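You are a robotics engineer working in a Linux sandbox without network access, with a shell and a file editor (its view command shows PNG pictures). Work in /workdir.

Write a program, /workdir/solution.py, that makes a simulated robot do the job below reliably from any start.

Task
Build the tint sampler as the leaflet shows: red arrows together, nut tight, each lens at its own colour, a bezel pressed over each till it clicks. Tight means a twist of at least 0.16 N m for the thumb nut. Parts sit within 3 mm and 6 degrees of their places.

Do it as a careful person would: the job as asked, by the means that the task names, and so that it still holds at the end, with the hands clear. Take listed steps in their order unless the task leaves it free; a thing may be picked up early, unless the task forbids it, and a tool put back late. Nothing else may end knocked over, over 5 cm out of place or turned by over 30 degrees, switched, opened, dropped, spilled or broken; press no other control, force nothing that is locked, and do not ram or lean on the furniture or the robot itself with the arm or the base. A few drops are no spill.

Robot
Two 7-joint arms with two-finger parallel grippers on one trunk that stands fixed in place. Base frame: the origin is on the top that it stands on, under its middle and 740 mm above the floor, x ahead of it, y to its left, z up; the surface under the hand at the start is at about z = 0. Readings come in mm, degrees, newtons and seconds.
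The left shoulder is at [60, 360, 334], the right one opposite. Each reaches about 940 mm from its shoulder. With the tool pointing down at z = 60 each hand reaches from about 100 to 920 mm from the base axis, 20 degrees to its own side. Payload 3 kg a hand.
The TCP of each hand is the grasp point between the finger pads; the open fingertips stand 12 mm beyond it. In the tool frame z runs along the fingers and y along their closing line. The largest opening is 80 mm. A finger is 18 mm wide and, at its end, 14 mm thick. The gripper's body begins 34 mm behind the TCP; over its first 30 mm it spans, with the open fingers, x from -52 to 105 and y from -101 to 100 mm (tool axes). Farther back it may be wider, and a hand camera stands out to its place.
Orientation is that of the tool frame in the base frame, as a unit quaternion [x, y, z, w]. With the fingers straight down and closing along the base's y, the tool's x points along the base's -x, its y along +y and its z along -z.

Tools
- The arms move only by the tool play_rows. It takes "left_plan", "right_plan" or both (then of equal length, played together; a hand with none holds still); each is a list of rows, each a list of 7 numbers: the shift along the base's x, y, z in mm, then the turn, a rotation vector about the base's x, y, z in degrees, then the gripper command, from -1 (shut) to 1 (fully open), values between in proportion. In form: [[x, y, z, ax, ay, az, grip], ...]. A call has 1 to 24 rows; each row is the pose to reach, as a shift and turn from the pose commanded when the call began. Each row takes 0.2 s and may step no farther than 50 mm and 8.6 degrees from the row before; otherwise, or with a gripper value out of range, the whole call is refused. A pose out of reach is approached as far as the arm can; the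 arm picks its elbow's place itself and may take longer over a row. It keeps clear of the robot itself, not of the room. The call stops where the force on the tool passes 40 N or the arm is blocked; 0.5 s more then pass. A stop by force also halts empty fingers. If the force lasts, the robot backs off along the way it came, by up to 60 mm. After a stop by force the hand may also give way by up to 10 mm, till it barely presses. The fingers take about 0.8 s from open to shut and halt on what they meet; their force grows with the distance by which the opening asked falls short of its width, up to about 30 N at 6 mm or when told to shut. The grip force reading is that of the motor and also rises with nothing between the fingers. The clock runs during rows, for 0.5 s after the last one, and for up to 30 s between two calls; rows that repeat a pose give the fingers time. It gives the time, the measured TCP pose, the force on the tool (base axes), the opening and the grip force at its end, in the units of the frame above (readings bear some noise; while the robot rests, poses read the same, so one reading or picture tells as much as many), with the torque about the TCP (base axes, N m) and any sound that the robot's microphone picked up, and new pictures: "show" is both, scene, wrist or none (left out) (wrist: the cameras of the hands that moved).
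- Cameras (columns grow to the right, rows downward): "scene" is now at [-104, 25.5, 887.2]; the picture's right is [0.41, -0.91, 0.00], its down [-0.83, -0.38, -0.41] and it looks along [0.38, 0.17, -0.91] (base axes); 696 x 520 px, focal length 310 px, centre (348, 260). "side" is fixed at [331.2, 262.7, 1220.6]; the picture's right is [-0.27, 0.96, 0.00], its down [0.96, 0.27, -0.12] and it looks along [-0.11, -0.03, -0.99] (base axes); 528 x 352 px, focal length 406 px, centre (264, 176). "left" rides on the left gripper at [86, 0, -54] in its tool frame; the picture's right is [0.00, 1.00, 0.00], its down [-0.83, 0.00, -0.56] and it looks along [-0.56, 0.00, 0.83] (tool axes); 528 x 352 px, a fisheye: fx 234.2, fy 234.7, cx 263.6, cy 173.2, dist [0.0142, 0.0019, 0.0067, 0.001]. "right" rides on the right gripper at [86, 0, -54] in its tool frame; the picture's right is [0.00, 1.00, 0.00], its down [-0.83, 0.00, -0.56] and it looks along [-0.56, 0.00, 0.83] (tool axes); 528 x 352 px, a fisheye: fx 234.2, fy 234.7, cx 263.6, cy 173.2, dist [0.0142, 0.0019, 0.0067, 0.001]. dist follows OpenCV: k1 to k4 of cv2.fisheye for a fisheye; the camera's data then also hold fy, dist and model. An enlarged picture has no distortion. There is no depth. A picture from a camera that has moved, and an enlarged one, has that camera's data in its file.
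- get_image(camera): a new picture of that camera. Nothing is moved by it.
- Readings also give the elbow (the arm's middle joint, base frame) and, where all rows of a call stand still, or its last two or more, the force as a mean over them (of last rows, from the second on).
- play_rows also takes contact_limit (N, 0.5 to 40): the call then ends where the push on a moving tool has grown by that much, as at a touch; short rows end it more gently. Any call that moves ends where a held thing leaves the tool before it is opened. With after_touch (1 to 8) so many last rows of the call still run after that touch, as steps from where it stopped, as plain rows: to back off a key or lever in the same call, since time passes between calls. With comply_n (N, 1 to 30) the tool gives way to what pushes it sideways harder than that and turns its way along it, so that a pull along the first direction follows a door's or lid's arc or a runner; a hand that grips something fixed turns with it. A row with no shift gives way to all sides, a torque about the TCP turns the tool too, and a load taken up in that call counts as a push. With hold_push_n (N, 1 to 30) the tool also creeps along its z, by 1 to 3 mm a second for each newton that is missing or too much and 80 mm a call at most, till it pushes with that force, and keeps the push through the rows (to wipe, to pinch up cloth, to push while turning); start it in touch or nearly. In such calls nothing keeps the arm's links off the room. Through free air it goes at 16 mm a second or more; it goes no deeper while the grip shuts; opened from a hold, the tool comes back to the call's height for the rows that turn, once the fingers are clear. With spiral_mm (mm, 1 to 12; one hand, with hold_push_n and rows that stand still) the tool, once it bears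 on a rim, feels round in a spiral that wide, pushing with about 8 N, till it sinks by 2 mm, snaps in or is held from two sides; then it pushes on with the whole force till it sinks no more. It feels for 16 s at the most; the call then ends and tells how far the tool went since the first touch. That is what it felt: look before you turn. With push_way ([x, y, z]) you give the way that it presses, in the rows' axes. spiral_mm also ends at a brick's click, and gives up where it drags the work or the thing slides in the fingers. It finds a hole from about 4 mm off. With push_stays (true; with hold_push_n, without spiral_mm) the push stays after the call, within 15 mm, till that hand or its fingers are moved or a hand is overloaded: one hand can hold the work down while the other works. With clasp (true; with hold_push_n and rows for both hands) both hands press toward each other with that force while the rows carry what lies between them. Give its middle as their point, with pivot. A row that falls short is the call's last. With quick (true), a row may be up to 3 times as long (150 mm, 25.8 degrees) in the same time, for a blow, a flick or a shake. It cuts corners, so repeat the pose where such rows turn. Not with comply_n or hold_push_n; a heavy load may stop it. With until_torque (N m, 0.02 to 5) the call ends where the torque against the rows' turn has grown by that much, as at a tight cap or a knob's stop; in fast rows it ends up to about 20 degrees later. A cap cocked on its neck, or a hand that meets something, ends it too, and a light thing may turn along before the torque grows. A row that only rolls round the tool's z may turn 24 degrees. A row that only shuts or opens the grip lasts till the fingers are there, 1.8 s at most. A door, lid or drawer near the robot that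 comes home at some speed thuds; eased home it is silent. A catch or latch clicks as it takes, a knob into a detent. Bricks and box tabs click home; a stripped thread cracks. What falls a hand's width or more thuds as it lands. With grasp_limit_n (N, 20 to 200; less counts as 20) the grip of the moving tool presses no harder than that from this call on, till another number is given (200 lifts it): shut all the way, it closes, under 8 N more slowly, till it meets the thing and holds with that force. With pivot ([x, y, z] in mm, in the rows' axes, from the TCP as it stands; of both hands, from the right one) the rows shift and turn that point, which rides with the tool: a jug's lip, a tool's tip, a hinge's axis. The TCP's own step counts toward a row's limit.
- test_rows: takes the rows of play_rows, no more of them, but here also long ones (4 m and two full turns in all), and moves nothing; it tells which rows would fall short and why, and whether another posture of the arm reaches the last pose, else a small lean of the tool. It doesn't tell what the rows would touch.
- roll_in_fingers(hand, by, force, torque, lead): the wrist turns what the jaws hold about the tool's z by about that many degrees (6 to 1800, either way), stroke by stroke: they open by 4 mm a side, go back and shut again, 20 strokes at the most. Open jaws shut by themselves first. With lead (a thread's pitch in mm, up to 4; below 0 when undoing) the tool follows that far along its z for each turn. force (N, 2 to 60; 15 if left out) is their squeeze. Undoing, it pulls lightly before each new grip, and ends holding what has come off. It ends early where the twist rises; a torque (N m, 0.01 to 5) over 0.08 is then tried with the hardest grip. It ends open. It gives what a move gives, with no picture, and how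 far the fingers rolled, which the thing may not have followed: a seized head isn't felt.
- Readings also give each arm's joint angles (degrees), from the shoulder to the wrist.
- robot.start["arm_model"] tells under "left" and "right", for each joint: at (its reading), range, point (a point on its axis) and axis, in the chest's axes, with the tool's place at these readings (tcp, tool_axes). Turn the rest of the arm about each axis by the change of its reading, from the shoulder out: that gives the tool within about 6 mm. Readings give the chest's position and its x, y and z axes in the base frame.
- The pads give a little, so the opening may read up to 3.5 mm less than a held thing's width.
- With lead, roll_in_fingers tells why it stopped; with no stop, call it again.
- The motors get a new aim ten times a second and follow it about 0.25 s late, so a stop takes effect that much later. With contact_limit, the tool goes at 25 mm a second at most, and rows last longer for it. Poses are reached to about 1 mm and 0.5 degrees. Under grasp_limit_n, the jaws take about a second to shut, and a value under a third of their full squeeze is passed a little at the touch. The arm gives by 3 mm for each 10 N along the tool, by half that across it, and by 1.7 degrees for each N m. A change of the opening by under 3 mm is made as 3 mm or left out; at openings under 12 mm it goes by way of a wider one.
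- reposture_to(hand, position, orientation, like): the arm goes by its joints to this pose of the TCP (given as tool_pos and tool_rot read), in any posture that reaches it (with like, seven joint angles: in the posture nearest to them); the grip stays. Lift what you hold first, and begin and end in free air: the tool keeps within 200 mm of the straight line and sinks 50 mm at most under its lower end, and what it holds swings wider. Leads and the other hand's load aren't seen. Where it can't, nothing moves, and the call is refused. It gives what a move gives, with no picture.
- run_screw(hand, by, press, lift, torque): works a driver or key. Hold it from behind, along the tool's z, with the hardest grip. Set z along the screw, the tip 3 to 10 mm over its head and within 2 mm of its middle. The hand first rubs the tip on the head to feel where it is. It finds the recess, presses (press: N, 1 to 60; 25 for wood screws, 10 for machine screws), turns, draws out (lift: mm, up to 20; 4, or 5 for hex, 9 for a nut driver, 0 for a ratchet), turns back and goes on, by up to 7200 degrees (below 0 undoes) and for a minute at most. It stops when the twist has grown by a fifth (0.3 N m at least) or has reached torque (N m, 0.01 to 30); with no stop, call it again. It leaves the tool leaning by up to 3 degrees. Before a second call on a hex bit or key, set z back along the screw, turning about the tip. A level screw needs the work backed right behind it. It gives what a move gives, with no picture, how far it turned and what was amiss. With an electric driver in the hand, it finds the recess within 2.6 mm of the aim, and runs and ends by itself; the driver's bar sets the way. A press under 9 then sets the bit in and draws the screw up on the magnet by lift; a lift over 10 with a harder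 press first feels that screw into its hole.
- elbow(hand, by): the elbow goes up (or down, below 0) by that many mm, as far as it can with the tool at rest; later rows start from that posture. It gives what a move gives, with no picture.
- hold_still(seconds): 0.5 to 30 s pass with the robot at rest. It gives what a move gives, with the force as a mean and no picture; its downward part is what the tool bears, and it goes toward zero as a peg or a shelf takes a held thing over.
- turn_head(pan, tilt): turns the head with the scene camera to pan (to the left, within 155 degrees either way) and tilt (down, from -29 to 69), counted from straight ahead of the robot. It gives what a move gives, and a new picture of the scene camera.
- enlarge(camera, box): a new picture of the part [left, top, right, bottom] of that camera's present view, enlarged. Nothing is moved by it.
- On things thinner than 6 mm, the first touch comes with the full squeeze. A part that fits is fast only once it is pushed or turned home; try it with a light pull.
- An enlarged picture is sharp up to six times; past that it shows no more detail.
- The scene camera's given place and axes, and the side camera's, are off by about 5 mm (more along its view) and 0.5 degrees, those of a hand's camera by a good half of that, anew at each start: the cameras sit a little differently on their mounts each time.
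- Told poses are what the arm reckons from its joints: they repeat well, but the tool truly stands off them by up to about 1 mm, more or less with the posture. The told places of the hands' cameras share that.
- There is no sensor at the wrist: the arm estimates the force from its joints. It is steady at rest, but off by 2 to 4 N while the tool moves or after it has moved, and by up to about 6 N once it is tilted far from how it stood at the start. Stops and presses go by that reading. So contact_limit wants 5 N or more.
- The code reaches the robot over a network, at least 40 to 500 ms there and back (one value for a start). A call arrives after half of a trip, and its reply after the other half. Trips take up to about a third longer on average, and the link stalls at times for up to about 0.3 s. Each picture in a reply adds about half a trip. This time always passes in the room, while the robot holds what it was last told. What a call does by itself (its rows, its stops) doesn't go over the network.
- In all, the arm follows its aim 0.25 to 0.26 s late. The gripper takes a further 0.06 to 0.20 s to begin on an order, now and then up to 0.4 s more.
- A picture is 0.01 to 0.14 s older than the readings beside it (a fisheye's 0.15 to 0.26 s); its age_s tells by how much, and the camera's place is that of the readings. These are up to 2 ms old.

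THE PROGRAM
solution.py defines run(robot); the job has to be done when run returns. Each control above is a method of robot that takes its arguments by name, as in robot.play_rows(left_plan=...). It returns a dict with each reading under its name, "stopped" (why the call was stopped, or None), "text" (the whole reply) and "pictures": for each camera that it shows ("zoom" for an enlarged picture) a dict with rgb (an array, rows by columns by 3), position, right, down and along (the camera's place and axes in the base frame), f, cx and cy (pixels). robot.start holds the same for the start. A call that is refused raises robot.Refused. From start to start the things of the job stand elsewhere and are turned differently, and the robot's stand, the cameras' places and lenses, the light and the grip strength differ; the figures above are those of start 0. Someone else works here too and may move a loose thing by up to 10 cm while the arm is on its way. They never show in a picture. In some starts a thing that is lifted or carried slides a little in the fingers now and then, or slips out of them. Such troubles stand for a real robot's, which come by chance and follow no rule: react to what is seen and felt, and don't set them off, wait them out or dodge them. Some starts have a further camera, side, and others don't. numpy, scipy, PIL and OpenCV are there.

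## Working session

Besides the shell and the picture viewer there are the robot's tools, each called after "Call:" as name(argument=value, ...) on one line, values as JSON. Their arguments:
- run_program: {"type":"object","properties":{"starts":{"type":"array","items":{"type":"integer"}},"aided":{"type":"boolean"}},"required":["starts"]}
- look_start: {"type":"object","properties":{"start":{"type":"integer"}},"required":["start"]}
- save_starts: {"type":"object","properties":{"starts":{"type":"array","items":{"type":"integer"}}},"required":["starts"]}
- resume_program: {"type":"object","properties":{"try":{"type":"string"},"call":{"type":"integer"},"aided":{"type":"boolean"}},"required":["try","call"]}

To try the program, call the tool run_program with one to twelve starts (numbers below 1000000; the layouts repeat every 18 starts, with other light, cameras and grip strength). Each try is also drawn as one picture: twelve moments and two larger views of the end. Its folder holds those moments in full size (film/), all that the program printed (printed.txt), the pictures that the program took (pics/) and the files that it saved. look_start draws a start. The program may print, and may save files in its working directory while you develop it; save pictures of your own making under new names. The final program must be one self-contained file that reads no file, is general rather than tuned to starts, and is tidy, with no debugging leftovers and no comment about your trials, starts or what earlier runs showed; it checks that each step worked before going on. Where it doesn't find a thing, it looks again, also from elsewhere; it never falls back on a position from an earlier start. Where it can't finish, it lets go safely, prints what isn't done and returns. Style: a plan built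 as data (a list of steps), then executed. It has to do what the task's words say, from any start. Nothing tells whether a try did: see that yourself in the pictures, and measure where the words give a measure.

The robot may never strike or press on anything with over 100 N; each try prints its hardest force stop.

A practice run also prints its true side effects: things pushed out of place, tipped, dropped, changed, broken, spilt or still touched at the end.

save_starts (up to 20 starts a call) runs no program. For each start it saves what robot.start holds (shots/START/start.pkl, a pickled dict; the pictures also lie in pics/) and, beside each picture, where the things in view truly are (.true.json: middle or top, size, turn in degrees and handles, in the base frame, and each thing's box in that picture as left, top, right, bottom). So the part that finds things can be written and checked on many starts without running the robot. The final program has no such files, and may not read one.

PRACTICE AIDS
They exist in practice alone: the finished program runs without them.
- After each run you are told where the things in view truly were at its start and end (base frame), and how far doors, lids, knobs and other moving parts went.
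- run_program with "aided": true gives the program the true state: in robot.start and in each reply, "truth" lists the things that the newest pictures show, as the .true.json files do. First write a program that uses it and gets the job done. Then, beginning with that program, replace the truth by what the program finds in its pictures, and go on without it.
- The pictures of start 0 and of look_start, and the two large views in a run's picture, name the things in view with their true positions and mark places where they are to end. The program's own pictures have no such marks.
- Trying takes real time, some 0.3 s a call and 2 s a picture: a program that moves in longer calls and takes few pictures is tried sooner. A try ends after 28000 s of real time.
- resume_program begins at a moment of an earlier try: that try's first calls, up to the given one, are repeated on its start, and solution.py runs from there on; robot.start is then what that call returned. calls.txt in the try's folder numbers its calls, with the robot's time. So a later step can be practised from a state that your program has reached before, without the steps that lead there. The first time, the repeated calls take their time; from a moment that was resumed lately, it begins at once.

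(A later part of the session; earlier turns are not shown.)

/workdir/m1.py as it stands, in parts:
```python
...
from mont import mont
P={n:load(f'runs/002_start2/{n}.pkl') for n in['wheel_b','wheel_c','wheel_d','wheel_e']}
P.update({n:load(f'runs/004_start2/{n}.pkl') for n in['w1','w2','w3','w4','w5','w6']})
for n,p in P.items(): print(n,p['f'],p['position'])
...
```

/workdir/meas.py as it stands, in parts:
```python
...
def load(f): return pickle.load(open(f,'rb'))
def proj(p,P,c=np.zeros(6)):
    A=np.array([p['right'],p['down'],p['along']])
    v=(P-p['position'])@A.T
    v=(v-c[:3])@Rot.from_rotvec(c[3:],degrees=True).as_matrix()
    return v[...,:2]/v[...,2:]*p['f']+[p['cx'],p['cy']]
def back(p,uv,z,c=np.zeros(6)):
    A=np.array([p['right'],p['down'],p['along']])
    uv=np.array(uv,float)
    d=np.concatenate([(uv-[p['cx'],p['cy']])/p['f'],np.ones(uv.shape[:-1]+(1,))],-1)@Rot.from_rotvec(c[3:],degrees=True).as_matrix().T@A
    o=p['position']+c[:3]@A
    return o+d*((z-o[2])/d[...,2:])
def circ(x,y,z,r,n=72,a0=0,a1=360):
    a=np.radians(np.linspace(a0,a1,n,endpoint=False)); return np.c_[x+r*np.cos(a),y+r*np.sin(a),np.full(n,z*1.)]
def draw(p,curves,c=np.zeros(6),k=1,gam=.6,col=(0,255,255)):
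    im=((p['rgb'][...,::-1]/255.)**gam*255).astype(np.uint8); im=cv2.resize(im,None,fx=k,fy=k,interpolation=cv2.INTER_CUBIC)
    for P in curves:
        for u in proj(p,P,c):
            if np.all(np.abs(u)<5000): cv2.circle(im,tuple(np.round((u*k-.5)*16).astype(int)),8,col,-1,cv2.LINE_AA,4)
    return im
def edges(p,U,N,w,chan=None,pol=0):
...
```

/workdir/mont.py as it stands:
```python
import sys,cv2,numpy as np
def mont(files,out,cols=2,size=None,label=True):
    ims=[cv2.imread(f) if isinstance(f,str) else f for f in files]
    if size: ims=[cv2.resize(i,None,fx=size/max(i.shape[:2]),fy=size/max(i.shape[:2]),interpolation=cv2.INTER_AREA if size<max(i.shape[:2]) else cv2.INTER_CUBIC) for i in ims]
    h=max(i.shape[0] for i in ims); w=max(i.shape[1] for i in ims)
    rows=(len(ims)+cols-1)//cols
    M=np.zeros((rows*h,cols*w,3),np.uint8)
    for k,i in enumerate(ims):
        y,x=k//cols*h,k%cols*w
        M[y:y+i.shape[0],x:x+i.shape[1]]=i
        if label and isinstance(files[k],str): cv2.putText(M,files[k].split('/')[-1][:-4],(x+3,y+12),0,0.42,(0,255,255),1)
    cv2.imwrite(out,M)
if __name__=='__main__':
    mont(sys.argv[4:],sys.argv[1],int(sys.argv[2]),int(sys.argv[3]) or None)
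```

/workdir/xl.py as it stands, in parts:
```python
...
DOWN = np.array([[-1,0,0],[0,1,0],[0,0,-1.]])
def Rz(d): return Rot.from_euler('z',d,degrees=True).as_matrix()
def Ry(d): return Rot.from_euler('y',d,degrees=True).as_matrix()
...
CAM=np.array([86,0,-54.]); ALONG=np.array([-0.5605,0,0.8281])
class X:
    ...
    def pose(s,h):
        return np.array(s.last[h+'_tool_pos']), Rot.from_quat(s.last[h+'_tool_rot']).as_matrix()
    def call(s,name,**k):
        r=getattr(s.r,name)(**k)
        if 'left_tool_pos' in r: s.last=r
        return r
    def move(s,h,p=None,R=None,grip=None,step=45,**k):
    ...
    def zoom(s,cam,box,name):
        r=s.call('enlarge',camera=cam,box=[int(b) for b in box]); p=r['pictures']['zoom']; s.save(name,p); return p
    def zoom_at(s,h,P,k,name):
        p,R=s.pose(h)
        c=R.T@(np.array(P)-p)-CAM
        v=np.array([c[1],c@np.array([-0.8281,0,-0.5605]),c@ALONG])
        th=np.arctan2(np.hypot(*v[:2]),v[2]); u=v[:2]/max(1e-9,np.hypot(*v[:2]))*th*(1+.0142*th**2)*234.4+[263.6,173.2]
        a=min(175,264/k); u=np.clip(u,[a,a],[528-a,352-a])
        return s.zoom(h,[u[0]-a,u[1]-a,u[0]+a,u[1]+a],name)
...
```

View /workdir/v/a.png

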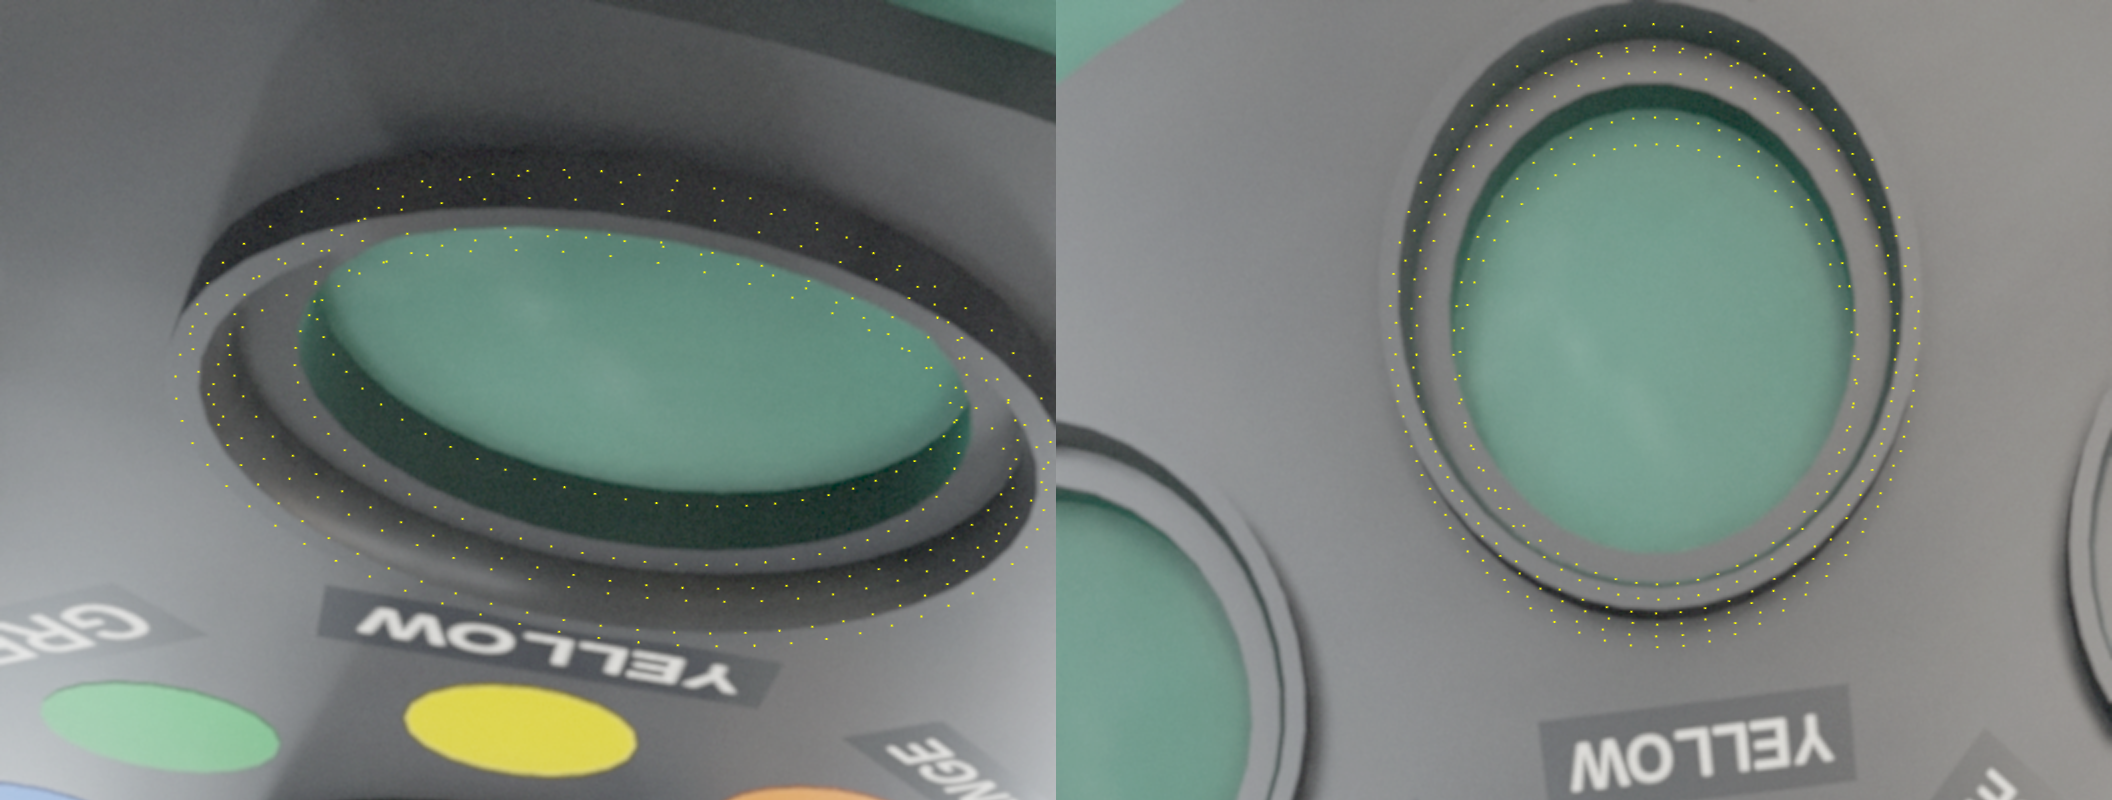

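```bash
cd /workdir; cat > m2.py <<'EOF'
from meas import *
from mont import mont
q,c,sh=pickle.load(open('m1.pkl','rb'))
P={n:load(f'runs/004_start2/{n}.pkl') for n in['w1','w2','w3','w4','w5','w6']}
P.update({n:load(f'runs/002_start2/{n}.pkl') for n in['wheel_b','wheel_c','wheel_e']})
names=['w2','w4','w5','wheel_c','wheel_e','wheel_b','w3']; sh['w5']=sh['w4']
keys='x y a rd rdot zp R rh ri ro zr hub zh rw'.split()
g0=np.array([*q[:6],80.4,17.3,21,23,8.4,16,24.2,113])
def model(g,p):
    x,y,a,rd,rdot,zp,R,rh,ri,ro,zr,hub,zh,rw=g; out=[]
    for t in np.radians(a+22.5+45*np.arange(8)):
        out.append(circ(x+rd*np.cos(t),y+rd*np.sin(t),zp,rdot,24))
        X,Y=x+R*np.cos(t),y+R*np.sin(t)
        b=np.degrees(np.arctan2(*(np.array([403+80*np.cos(t),507+80*np.sin(t)])-p['position'][:2])[::-1]))
        if p['f']<300: continue
        out+= [circ(X,Y,zp,rh,24,b-60,b+60),circ(X,Y,zp-4,rh,24,b-50,b+50),circ(X,Y,zr,ri,24,b-70,b+70),circ(X,Y,zp,ri,24,b-50,b+50),circ(X,Y,zr,ro,24,b+120,b+240)]
    out.append(circ(x,y,zh,hub,48))
    if p['f']<300: out.append(circ(x,y,zp,rw,96))
    return out
g=g0
for w in(1,.7,.5,.4):
    obs=[]
    for n in names:
        p=P[n]; Es=[];Ns=[];oks=[]
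        for k,C in enumerate(model(g,p)):
            U=proj(p,C+sh[n],c); T=np.gradient(U,axis=0); N=np.c_[T[:,1],-T[:,0]]; N/=np.linalg.norm(N,axis=1)[:,None]
            s=p['f']/np.linalg.norm(C[0]-p['position'])
            E,m=edges(p,U,N,max(1.5,w*s)); Es.append(E);Ns.append(N);oks.append(m>.015)
        obs.append((n,np.vstack(Es),np.vstack(Ns),np.concatenate(oks)))
    def res(v):
        r=[]; S=dict(zip(names,v[20:].reshape(-1,3)))
        for n,E,N,ok in obs: r.append((((proj(P[n],np.vstack(model(v[:14],P[n]))+S[n],v[14:20])-E)*N).sum(1))[ok])
        return np.concatenate(r+[v[14:17]/3*.3,v[17:20]/.3*.3,v[20:]/.4*.3,(v[:2]-[403,507]),[(v[13]-113)*30]])
    r=least_squares(res,np.r_[g,c,np.concatenate([sh[n] for n in names])],loss='soft_l1',f_scale=.3,max_nfev=15); g=r.x[:14]; c=r.x[14:20]; sh.update(zip(names,r.x[20:].reshape(-1,3)))
    print(dict(zip(keys,np.round(g,2).tolist())),np.round(c,2),np.median(np.abs(r.fun)))
print({n:np.round(v,2) for n,v in sh.items()})
p=P['wheel_b']; print('arrow',np.round(back(p,[(372,262),(360,256),(360,268)],g[5],c)[:,:2]-g[:2],1))
p=P['wheel_e']; print('hole',np.round(back(p,[(249,277),(249,320),(297,276),(298,319),(327,298)],g[12],c)[:,:2]-g[:2],1))
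# post: plane x-z through y=180
p=load('runs/004_start2/f1.pkl'); print(p['f'],p['position'])
def onplane(p,uv,ax,val):
    A=np.array([p['right'],p['down'],p['along']]); d=np.r_[(np.array(uv)-[p['cx'],p['cy']])/p['f'],1]@A; o=p['position']; return np.round(o+d*(val-o[ax])/d[ax],1)
for n,uv,yy in[('base near',(218,134),174),('base near2',(297,136),174),('base tip',(349,152),180),('cham0',(215,307),174),('cham0b',(297,308),174),('cham0tip',(356,318),180),('cham1',(227,329),175.7),('cham1b',(293,330),175.7),('chamtip',(338,337),180),('studL',(241,410),180),('studR',(306,410),180),('topL',(250,447),180),('topR',(297,447),180),('studchamf',(241,436),180)]: print(n,onplane(p,uv,1,yy))
col=p['rgb'][330:452,268:280].mean((1,2)); from scipy.signal import find_peaks
pk=find_peaks(gaussian_filter(col,1),prominence=8)[0]; print([onplane(p,(274,330+k),1,176)[2] for k in pk])
p=load('runs/002_start2/nut_a.pkl'); print('nut',np.round(back(p,[(164,280),(402,280),(247,290),(316,290),(283,186),(283,379)],15,c),1).tolist())
p=load('runs/002_start2/bez_b.pkl'); print('bez',np.round(back(p,[(117,268),(406,268),(167,272),(357,272),(262,149),(262,198),(262,354),(262,385)],9),1).tolist())
p=load('runs/004_start2/f4.pkl'); m=(p['rgb'][...,0].astype(int)-p['rgb'][...,1]>35); vv,uu=np.nonzero(m); Q=back(p,np.c_[uu,vv]+.5,18); print('footarrow',Q.min(0),Q.max(0),Q.mean(0))
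p=load('runs/002_start2/tray_b.pkl'); print('lens',np.round(back(p,[(166,260),(341,260)],23),1).tolist(),np.round(back(p,[(204,248),(297,248)],20),1).tolist())
EOF
python3 m2.py
```

```text
{'x': 404.96, 'y': 507.04, 'a': 89.08, 'rd': 32.18, 'rdot': 7.7, 'zp': 4.11, 'R': 80.56, 'rh': 17.4, 'ri': 20.62, 'ro': 23.21, 'zr': 8.08, 'hub': 16.49, 'zh': 23.7, 'rw': 113.01} [-2.66  1.48  1.47 -0.41  0.02 -0.24] 0.33275841442233933
{'x': 404.87, 'y': 507.01, 'a': 88.97, 'rd': 32.19, 'rdot': 7.71, 'zp': 4.06, 'R': 80.56, 'rh': 17.4, 'ri': 20.58, 'ro': 23.19, 'zr': 7.98, 'hub': 16.56, 'zh': 23.57, 'rw': 113.01} [-2.2   1.34  1.43 -0.42 -0.1  -0.17] 0.31722462809280627
{'x': 404.82, 'y': 507.01, 'a': 88.92, 'rd': 32.19, 'rdot': 7.71, 'zp': 4.03, 'R': 80.54, 'rh': 17.4, 'ri': 20.58, 'ro': 23.17, 'zr': 7.93, 'hub': 16.56, 'zh': 23.54, 'rw': 113.01} [-2.06  1.32  1.47 -0.42 -0.13 -0.12] 0.28552878825337336
{'x': 404.81, 'y': 507.01, 'a': 88.91, 'rd': 32.18, 'rdot': 7.71, 'zp': 4.0, 'R': 80.52, 'rh': 17.4, 'ri': 20.58, 'ro': 23.15, 'zr': 7.89, 'hub': 16.55, 'zh': 23.51, 'rw': 113.01} [-2.03  1.28  1.51 -0.42 -0.14 -0.12] 0.2761391296610397
{'wheel_b': array([-0.11,  0.08,  0.84]), 'wheel_c': array([-0.12,  0.14, -0.44]), 'wheel_e': array([ 0.52,  0.25, -0.71]), 'w2': array([ 0.05, -1.81,  0.79]), 'w3': array([0.13, 0.16, 0.37]), 'w4': array([ 0.16, -0.08, -0.46]), 'w6': array([ 0.15, -0.13, -0.31]), 'w1': array([0.1 , 0.15, 0.14]), 'w5': array([ 0.12, -0.1 , -0.04])}
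arrow [[  1.1 110.3]
 [ -5.   97.8]
 [  7.4  98.3]]
hole [[-6.6 -6.9]
 [ 7.8 -7.1]
 [-6.9  3.9]
 [ 7.5  4.5]
 [ 0.4 11. ]]
1186.5 [342.4  20.2  74.8]
base near [348.7 174.   23.1]
base near2 [338.3 174.   23.4]
base tip [331.2 180.   23.6]
cham0 [348.6 174.   44.1]
cham0b [338.8 174.   44.3]
cham0tip [331.3 180.   44.3]
cham1 [347.2 175.7  46.3]
cham1b [339.2 175.7  46.4]
chamtip [333.6 180.   46.5]
studL [345.5 180.   54.4]
studR [337.8 180.   54.5]
topL [344.5 180.   58.3]
topR [338.9 180.   58.3]
studchamf [345.5 180.   57.2]
[np.float64(47.4), np.float64(48.6), np.float64(49.8), np.float64(51.1), np.float64(52.3), np.float64(53.6), np.float64(54.9), np.float64(56.1), np.float64(58.3)]
nut [[456.2, 320.1, 15.0], [456.2, 349.9, 15.0], [457.7, 330.4, 15.0], [457.7, 339.1, 15.0], [442.4, 335.0, 15.0], [472.2, 334.9, 15.0]]
bez [[398.9, -133.6, 9.0], [399.0, -80.7, 9.0], [399.8, -124.5, 9.0], [399.8, -89.6, 9.0], [374.7, -106.9, 9.0], [384.2, -107.0, 9.0], [419.3, -107.1, 9.0], [427.3, -107.1, 9.0]]
footarrow [214.97397026 175.80057774  18.        ] [225.33620504 186.99042091  18.        ] [221.71880179 181.36868916  18.        ]
lens [[302.3, -105.0, 23.0], [302.3, -64.4, 23.0]] [[301.2, -96.0, 20.0], [301.2, -74.3, 20.0]]
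```

```bash
cd /workdir; cat > solution.py <<'EOF'
import sys, os
sys.path.insert(0,'/workdir')
from xl import *
import builtins
def run(robot):
    x=X(robot)
    W=np.array([403,507,10]); F=np.array([340,180,22])
    x.move('left',[420,480,200],DOWN)
    x.move('right',[340,60,200],Rz(60)@DOWN)
    T=np.array([300,130,50.]); R=Rz(60)@DOWN
    x.move('right',T,R)
    for i in range(4): x.move('right',T,R)
    x.zoom('right',[140,200,220,300],'fa');x.zoom('right',[310,200,390,300],'fb'); x.zoom('right',[140,140,390,350],'fc')
    x.move('right',grip=0.); x.zoom('right',[190,190,340,340],'fd')
    x.move('right',grip=-.7); x.zoom('right',[215,210,315,310],'fe')
    for d in ([.3,0,0],[.3,0,0],[-.3,0,0],[-.3,0,0],[0,.3,0],[0,.3,0],[0,-.3,0],[0,-.3,0],[0,0,-10],[0,0,10],[0,0,-10],[0,0,10]):
        p0=x.pose('right')[0]
        r=x.call('play_rows',right_plan=[[*d,0,0,0,-.7]]); p1=x.pose('right')[0]
        r=x.call('hold_still',seconds=1); print(d,np.round(p1-p0,1),np.round(x.pose('right')[0]-p0,1),r['right_wrist_force'])
    x.move('right',[300,100,120],R,grip=1)
    # lens
    L=np.array([300,-15,0.]); R=Rz(45)@DOWN
    x.move('right',L+[0,0,100],R,grip=.4); x.zoom_at('right',L+[0,0,23],4,'l0')
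    x.move('right',L+[0,0,55],R); x.zoom_at('right',L+[0,0,23],3,'l1')
    x.move('right',L+[0,0,35],R); x.move('right',L+[0,0,35],R); x.zoom_at('right',L+[0,0,23],3.5,'l2')
    r=x.move('right',grip=-1); r=x.move('right'); print(r['right_grip_force']); x.zoom_at('right',L+[0,0,23],3.5,'l3')
    x.move('right',L+[0,0,120],R)
    H=np.array([400,100,200.]); R=Rz(80)@DOWN
    x.move('right',H,R); x.zoom_at('right',H-[0,0,12],3.5,'l4')
    Rl=Rz(-70)@Ry(-45)@DOWN
    x.move('left',np.array([380,260,188])-Rl@CAM+[0,80,0],Rl); x.zoom_at('left',H-[0,0,12],6,'l5')
    x.move('right',H,Rz(20)@DOWN); x.zoom_at('left',H-[0,0,12],6,'l6')
    R=Rz(45)@DOWN
    x.move('right',L+[0,0,120],R); x.move('right',L+[0,0,35.3],R); x.move('right',grip=.4);x.move('right',L+[0,0,120],R)
    B=np.array([399,-107,0.]); R=Rz(30)@DOWN
    x.move('right',B+[0,0,100],R,grip=.8); x.move('right',B+[0,0,35],R); x.zoom_at('right',B+[0,0,9],3,'b0'); x.move('right',B+[0,0,15],R)
    r=x.move('right',grip=-1); r=x.move('right'); print(r['right_grip_force'])
    x.move('right',B+[0,0,120],R)
    x.move('right',H+[0,0,60],Rz(20)@DOWN); x.zoom_at('right',H+[0,0,54],3,'b1');  x.zoom_at('left',H+[0,0,48],6,'b2')
    x.move('right',H+[0,0,40],Rz(80)@Ry(-35)@DOWN); x.zoom_at('left',H+[0,8,30],6,'b3')
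    x.move('right',B+[0,0,120],R); x.move('right',B+[0,0,15.3],R); x.move('right',grip=.8);x.move('right',B+[0,0,120],R)
EOF
```

```text
(no output)
```

Call:
run_program(starts=[2])

```text
start 2: the program ran to its end; ended at 99 s after 76 calls; force stops 0; side effects: none; picture: runs/005_start2/film.png
truly, at the start (base frame, mm): sampler foot middle [340.0, 180.0, 29.0], turned -90.0 degrees; lens wheel middle [403.0, 507.0, 12.0], turned 179.0 degrees; tinted lens disc middle [300.0, -85.0, 23.0], turned -90.0 degrees; tinted lens disc middle [227.0, -151.0, 23.0], turned -88.0 degrees; tinted lens disc middle [301.0, -226.0, 23.0], turned -88.0 degrees; tinted lens disc middle [238.0, -11.0, 23.0], turned -113.0 degrees; tinted lens disc middle [227.0, -228.0, 23.0], turned -94.0 degrees; tinted lens disc middle [296.0, -158.0, 23.0], turned -81.0 degrees; tinted lens disc middle [230.0, -85.0, 23.0], turned -99.0 degrees; tinted lens disc middle [300.0, -15.0, 23.0], turned -90.0 degrees; thumb nut middle [455.0, 336.0, 8.0], turned -85.0 degrees; bezel ring middle [399.0, 6.0, 5.0], turned -5.0 degrees; bezel ring middle [129.0, 68.0, 5.0], turned -114.0 degrees; bezel ring middle [401.0, -324.0, 5.0], turned 94.0 degrees; bezel ring middle [399.0, -107.0, 5.0], turned 165.0 degrees; bezel ring middle [490.0, -15.0, 5.0], turned 155.0 degrees
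truly, at the end (base frame, mm): sampler foot middle [340.0, 180.0, 29.0], turned -90.0 degrees; lens wheel middle [403.0, 507.0, 12.0], turned 179.0 degrees; tinted lens disc middle [300.0, -85.0, 23.0], turned -90.0 degrees; tinted lens disc middle [227.0, -151.0, 23.0], turned -88.0 degrees; tinted lens disc middle [301.0, -226.0, 23.0], turned -88.0 degrees; tinted lens disc middle [238.0, -11.0, 23.0], turned -113.0 degrees; tinted lens disc middle [227.0, -228.0, 23.0], turned -94.0 degrees; tinted lens disc middle [296.0, -158.0, 23.0], turned -81.0 degrees; tinted lens disc middle [230.0, -85.0, 23.0], turned -99.0 degrees; tinted lens disc middle [301.0, -15.0, 23.0], turned -90.0 degrees; thumb nut middle [455.0, 336.0, 8.0], turned -85.0 degrees; bezel ring middle [399.0, 6.0, 5.0], turned -5.0 degrees; bezel ring middle [129.0, 68.0, 5.0], turned -114.0 degrees; bezel ring middle [401.0, -324.0, 5.0], turned 94.0 degrees; bezel ring middle [399.0, -106.0, 5.0], turned 165.0 degrees; bezel ring middle [490.0, -15.0, 5.0], turned 155.0 degrees
 -1.0] w 80.0 t 68.6 [61.9, -39.4, -59.8, 171.1, 33.0, 13.7, -98.2]
right at [399.6 100.6 199.1] err [-0.4  0.6 -0.9] [0.1 0.2 0.7] F [-0.3, -0.5, 0.7] w 37.8 t 71.6 [34.4, 14.7, 19.7, 121.4, -6.6, 45.0, 37.4]
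right at [300.  -15.8 120.2] err [ 0.  -0.8  0.2] [-0.2 -0.2 -0.4] F [0.3, 0.6, -0.4] w 37.8 t 73.9 [31.2, 3.6, 23.3, 152.7, -4.2, 24.1, 13.7]
right at [300.6 -14.7  35.6] err [0.6 0.3 0.3] [ 0.  -0.1  0. ] F [-0.7, -0.1, 0.5] w 37.8 t 75.0 [37.5, 20.1, 12.9, 149.5, -23.0, 11.6, 27.2]
right at [300.5 -14.8  35.5] err [-0.1 -0.1 -0.1] [0. 0. 0.] F [-0.8, -0.2, 0.5] w 56.2 t 76.2 [37.5, 20.1, 12.9, 149.5, -22.9, 11.6, 27.1]
right at [298.9 -14.6 119.8] err [-1.1  0.4 -0.2] [0.3 0.1 0. ] F [-1.1, 0.0, -0.5] w 56.2 t 77.4 [27.8, 3.8, 26.8, 152.8, -3.6, 23.7, 12.7]
right at [ 400.7 -107.9  100.3] err [ 1.7 -0.9  0.3] [-0.2 -0.1 -0.3] F [-2.1, 0.7, -0.3] w 72.2 t 79.1 [18.8, 7.7, 16.6, 151.8, -6.6, 21.0, 11.7]
right at [ 398.1 -106.4   35.3] err [-0.9  0.6  0.3] [-0.3 -0.2  0.3] F [0.0, 1.3, 1.1] w 72.2 t 80.3 [25.8, 19.8, 8.0, 149.5, -15.3, 11.3, 18.1]
right at [ 398.8 -106.8   14.8] err [-0.2  0.2 -0.2] [0.2 0.4 0.3] F [-1.7, 0.3, 0.1] w 72.2 t 81.9 [26.2, 23.8, 7.0, 148.3, -15.9, 8.8, 18.1]
right at [ 398.6 -106.9   14.8] err [-0.2 -0.1  0. ] [-0.  -0.  -0.1] F [-0.9, 0.1, 1.0] w 50.3 t 83.7 [26.3, 23.7, 6.9, 148.3, -15.9, 8.7, 18.2]
right at [ 398.7 -106.9   14.8] err [0.1 0.  0. ] [0. 0. 0.] F [-0.8, 0.0, 1.1] w 50.3 t 84.7 [26.3, 23.7, 6.9, 148.3, -15.9, 8.7, 18.2]
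39.1
right at [ 398.8 -107.3  120.2] err [-0.2 -0.3  0.2] [-0.1  0.1 -0.3] F [0.0, 0.9, -1.2] w 50.3 t 86.1 [18.5, 3.9, 17.7, 152.1, -3.2, 24.3, 9.4]
right at [400.1 100.6 260. ] err [0.1 0.6 0. ] [0.  0.  0.2] F [-1.8, -0.3, 0.4] w 50.3 t 88.1 [29.3, 9.5, 25.1, 118.6, -5.1, 52.9, 36.9]
right at [399.9  99.3 239.2] err [-0.1 -0.7 -0.8] [ 0.1 -0.2 -0.5] F [-0.2, 0.6, 0.3] w 50.3 t 91.8 [15.0, 5.8, 41.7, 136.6, 55.8, 11.6, -76.5]
right at [ 399.3 -107.4  120.2] err [ 0.3 -0.4  0.2] [0.2 0.2 0.3] F [-0.8, 0.5, 0.6] w 50.3 t 94.7 [13.4, 4.1, 22.5, 152.1, -3.2, 24.1, 8.6]
right at [ 399.6 -106.5   16. ] err [0.6 0.5 0.7] [ 0.3 -0.1  0.3] F [-0.9, 0.2, 0.1] w 50.3 t 96.0 [23.0, 23.9, 8.9, 148.0, -22.7, 8.8, 23.4]
right at [ 399.  -106.2   15.3] err [-0.6  0.3 -0.7] [0. 0. 0.] F [-0.2, 0.3, 0.1] w 71.4 t 97.3 [23.2, 24.0, 8.7, 148.0, -22.8, 8.7, 23.5]
right at [ 398.9 -107.4  120.2] err [-0.1 -0.4  0.2] [ 0.2  0.2 -0.2] F [-0.3, -1.2, -0.5] w 71.4 t 98.8 [11.5, 4.1, 24.5, 152.2, -3.4, 24.2, 9.2]
```

```bash
cd /workdir; cd $(ls -d runs/* | tail -1); head -24 printed.txt | cut -c1-110; python3 ../../mont.py ../../v/b.png 4 440 fa.png fc.png fe.png l1.png l3.png l4.png l5.png l6.png b0.png b1.png b2.png b3.png
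```

```text
left at [419.2 480.2 199.9] err [-0.8  0.2 -0.1] [-0.1 -0.1 -0.2] F [0.3, -1.3, 0.4] w 80.0 t 2.5 [-7.6, -16.6
right at [341.1  58.6 199.8] err [ 1.1 -1.4 -0.2] [ 0.2 -0.   0. ] F [0.2, -0.8, 0.4] w 80.0 t 5.9 [31.2, 4.1,
right at [299.6 130.   50.3] err [-0.4  0.   0.3] [-0.1 -0.1  0. ] F [-0.7, -0.4, 1.1] w 80.0 t 7.5 [43.7, 30.
right at [299.5 131.2  50.3] err [-0.5  1.2  0.3] [0. 0. 0.] F [-0.3, -0.8, -0.1] w 80.0 t 9.3 [43.7, 30.3, 18
right at [299.6 129.6  49.3] err [-0.4 -0.4 -0.7] [0. 0. 0.] F [-0.9, 0.3, 1.6] w 80.0 t 10.3 [43.7, 30.3, 18.
right at [300.5 129.9  50.2] err [ 0.5 -0.1  0.2] [0. 0. 0.] F [-1.4, 0.2, -0.7] w 80.0 t 11.3 [43.6, 30.3, 18
right at [299.3 130.5  50.1] err [-0.7  0.5  0.1] [0. 0. 0.] F [-0.9, 0.5, -0.4] w 80.0 t 12.3 [43.7, 30.3, 18
right at [299.8 130.3  50.1] err [ 0.5 -0.2  0. ] [0. 0. 0.] F [-1.1, 0.9, -0.1] w 40.2 t 15.3 [43.7, 30.3, 18
right at [299.8 130.3  50.1] err [0. 0. 0.] [0. 0. 0.] F [-1.3, 1.1, 0.0] w 12.1 t 17.4 [43.7, 30.3, 18.3, 126
[0.3, 0, 0] [0. 0. 0.] [0. 0. 0.] [-1.3, 1.1, -0.1]
[0.3, 0, 0] [0. 0. 0.] [0. 0. 0.] [-1.1, 0.9, 0.1]
[-0.3, 0, 0] [0. 0. 0.] [0. 0. 0.] [-1.4, 1.0, 0.1]
[-0.3, 0, 0] [0. 0. 0.] [0. 0. 0.] [-1.1, 1.0, -0.1]
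[0, 0.3, 0] [0. 0. 0.] [-0.1  0.   0. ] [-1.3, 0.9, 0.2]
[0, 0.3, 0] [0.1 0.9 0. ] [0.1 0.9 0. ] [-1.6, -0.3, -0.7]
[0, -0.3, 0] [ 0.  -1.2 -0.2] [ 0.  -1.2 -0.2] [-0.7, 0.8, -0.2]
[0, -0.3, 0] [0.1 0.  0. ] [0.1 0.  0. ] [-0.6, 0.7, -0.1]
[0, 0, -10] [-0.7  0.  -9.6] [-0.4 -0.2 -9.6] [0.4, -0.7, 0.7]
[0, 0, 10] [-0.1  0.2 10.2] [-0.1  0.2  9.9] [-0.6, 0.0, -0.4]
[0, 0, -10] [ 0.3  0.1 -9.8] [ 0.3  0.  -9.8] [-1.1, 0.5, 1.7]
[0, 0, 10] [-0.4 -0.1  9.4] [-0.3  0.2  9.7] [-0.7, 0.1, -0.3]
right at [300.   99.8 119.7] err [ 0.  -0.2 -0.3] [0.  0.2 0. ] F [-0.6, 0.5, -1.3] w 79.6 t 52.3 [36.9, 17.4,
right at [300.3 -14.9 100.6] err [0.3 0.1 0.6] [0. 0. 0.] F [-0.5, 0.6, 0.2] w 55.4 t 53.7 [31.6, 7.6, 22.0, 1
right at [299.5 -15.   54.3] err [-0.5  0.  -0.7] [-0.1  0.1  0. ] F [-0.4, -0.2, 0.4] w 55.4 t 55.4 [35.6, 16
```

View /workdir/v/b.png

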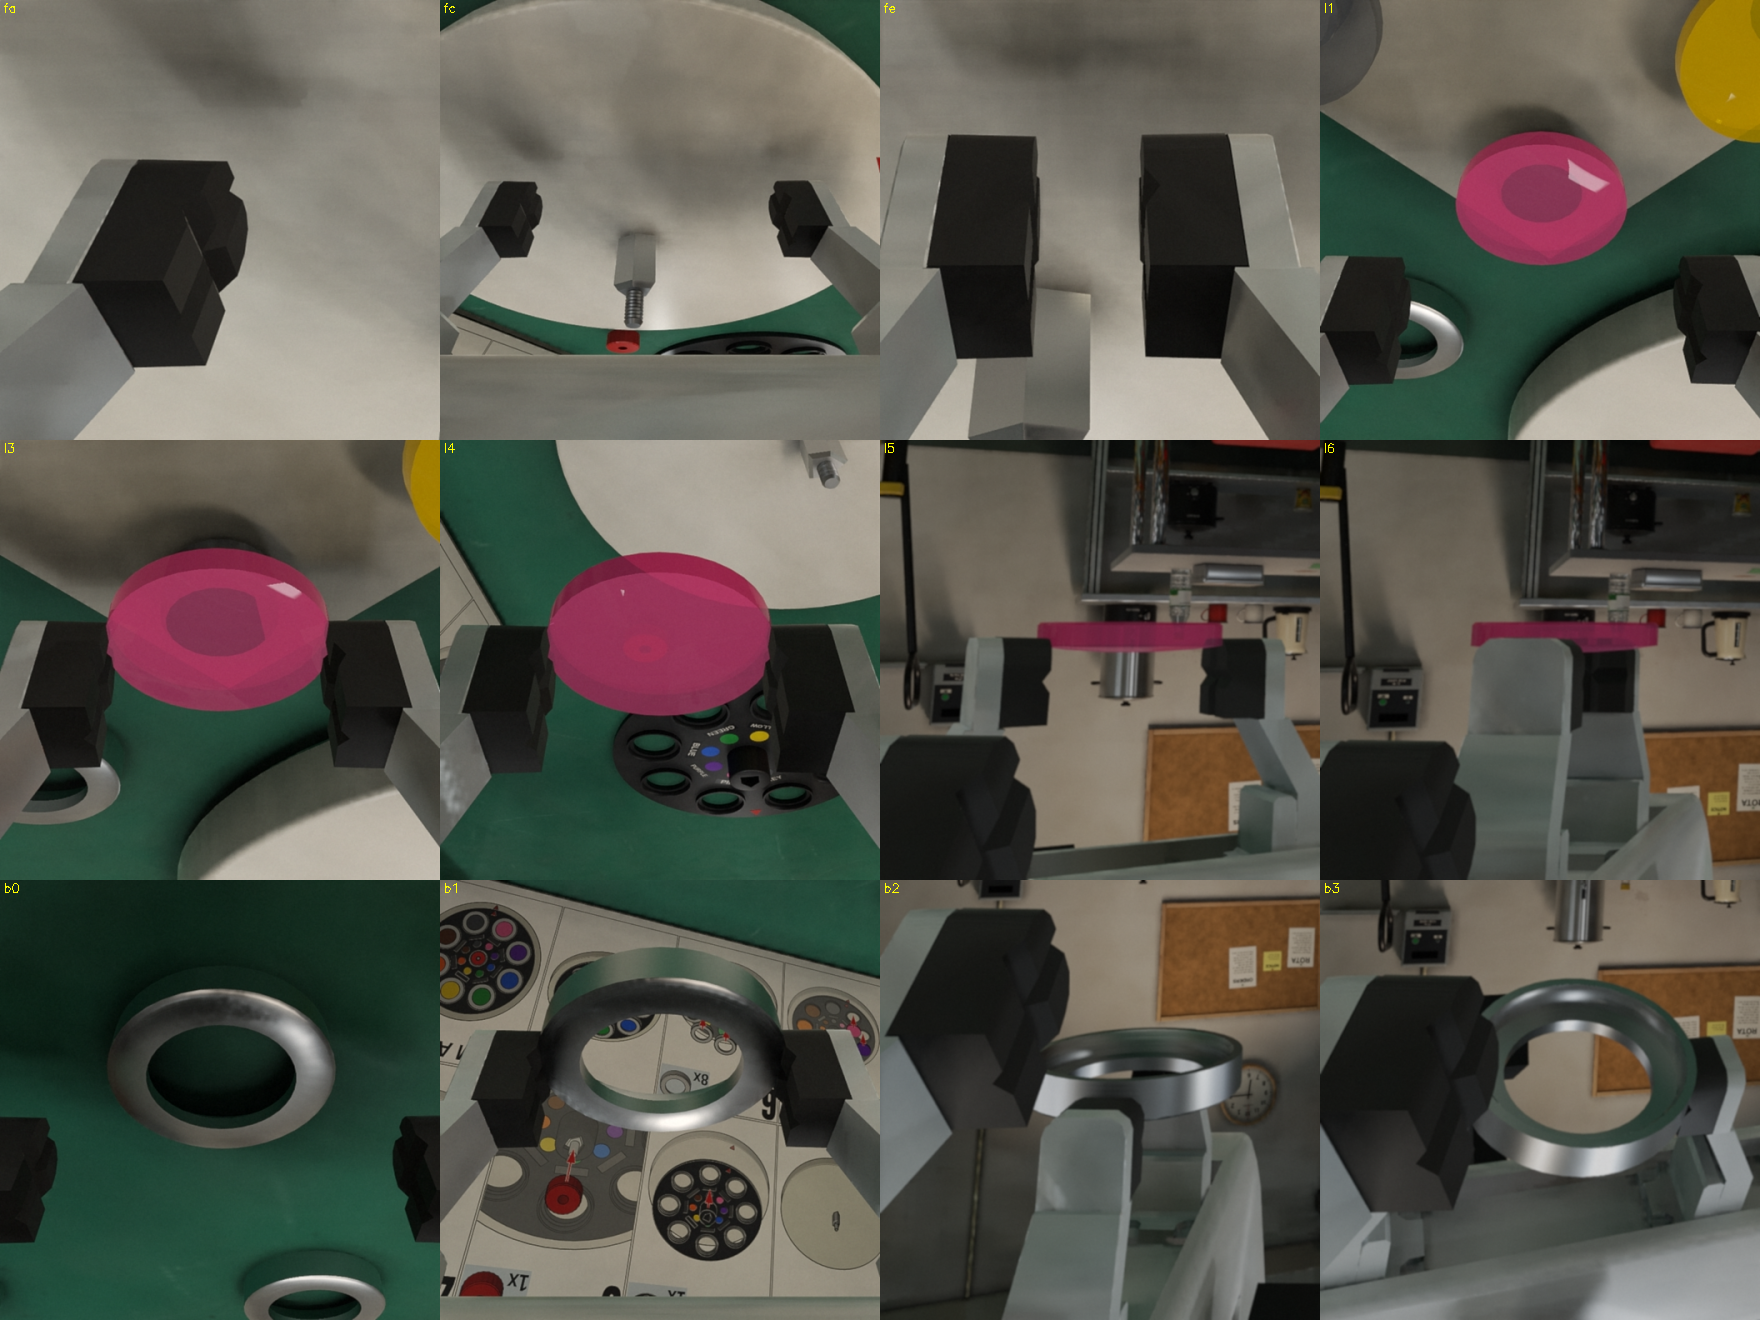

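```bash
cd /workdir; cat > m3.py <<'EOF'
from meas import *
from mont import mont
D='runs/005_start2/'
P={n:load(D+n+'.pkl') for n in['fa','fb','fc','fd','fe']}
for n,p in P.items():
    r=p['reading']; R=Rot.from_quat(r['right_tool_rot']).as_matrix(); t=np.array(r['right_tool_pos'])
    print(n,p['f'],r['right_width'],np.round((p['position']-t)@R,2),np.round(p['along']@R,4),np.round(p['right']@R,4))
    p['w']=r['right_width']
    p['position']=np.array([86,0,-54.]); p['right']=np.array([0,1,0.]); p['along']=np.array([-.5602,0,.8284]); p['down']=np.cross(p['along'],p['right'])
def seg(a,b,n=12): return np.linspace(a,b,n)
keys='hw zt y0 y1 yb yi'.split()
def model(g,w):
    hw,zt,y0,y1,yb,yi=g; out=[]
    for s in(-1,1):
        Y=lambda y:s*(w/2+y)
        out+=[seg([hw,Y(2.5),12],[hw,Y(7.5),12]),seg([hw,Y(y0+(y1-y0)*.1),12+(zt-12)*.1],[hw,Y(y0+(y1-y0)*.9),12+(zt-12)*.9]),seg([-hw,Y(2),zt],[-hw,Y(7),zt]),seg([hw,Y(2.5),zt],[hw,Y(7.5),zt])]
    return out
g=np.array([8.8,-6.,9.5,9.5,8,0]); c=np.zeros(6)
import sys
for w in(2.5,1.5,.7,.4,.3):
    obs=[]
    for n,p in P.items():
        Es=[];Ns=[];oks=[]
        for C in model(g,p['w']):
            U=proj(p,C,c); T=np.gradient(U,axis=0); N=np.c_[T[:,1],-T[:,0]]; N/=np.linalg.norm(N,axis=1)[:,None]
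            E,m=edges(p,U,N,max(2,w*p['f']/100)); Es.append(E);Ns.append(N);oks.append(m>.01)
        obs.append((p,np.vstack(Es),np.vstack(Ns),np.concatenate(oks)))
    def res(v):
        return np.concatenate([((proj(p,np.vstack(model(v[:6],p['w'])),v[6:])-E)*N).sum(1)[ok] for p,E,N,ok in obs]+[v[6:9]/3*.3,v[9:]/.3*.3,(v[:6]-[8.8,-6,9.5,9.5,8,0])*.1])
    r=least_squares(res,np.r_[g,c],loss='cauchy',f_scale=.5); g=r.x[:6]; c=r.x[6:]
    print(np.round(g,2),np.round(c,2),np.median(np.abs(r.fun)))
mont([draw(P[n],model(g,P[n]['w']),c,1) for n in('fa','fd','fe')],'v/a.png',3)
EOF
python3 m3.py
```

```text
fa 963.7 80.0 [ 85.22  -2.2  -53.5 ] [-5.639e-01  1.000e-04  8.258e-01] [-0.0013  1.     -0.0011]
fb 959.0 80.0 [ 85.22  -2.2  -53.5 ] [-5.640e-01  2.000e-04  8.258e-01] [-0.0014  1.     -0.0012]
fc 356.7 80.0 [ 85.22  -2.2  -53.5 ] [-5.640e-01  2.000e-04  8.258e-01] [-0.0013  0.9999 -0.0012]
fd 647.1 40.2 [ 85.29  -1.67 -53.5 ] [-5.640e-01  2.000e-04  8.258e-01] [-0.0013  0.9999 -0.0012]
fe 1038.8 12.1 [ 85.29  -1.67 -53.5 ] [-5.640e-01  2.000e-04  8.258e-01] [-0.0013  0.9999 -0.0011]
[ 8.64 -6.61  9.34  9.33  8.    0.  ] [ 1.21 -0.72 -0.08  0.1  -0.33  0.22] 0.23303835090814573
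[ 8.64 -6.6   9.34  9.32  8.    0.  ] [ 1.21 -0.74 -0.07  0.09 -0.33  0.23] 0.21405795701322278
[ 8.65 -6.56  9.35  9.32  8.   -0.  ] [ 1.21 -0.77 -0.05  0.09 -0.32  0.22] 0.19595000492609668
[ 8.64 -6.55  9.35  9.32  8.    0.  ] [ 1.21 -0.77 -0.05  0.09 -0.32  0.22] 0.2028098099666276
[ 8.64 -6.57  9.35  9.32  8.   -0.  ] [ 1.21 -0.72 -0.07  0.12 -0.32  0.22] 0.19724121169279973
```

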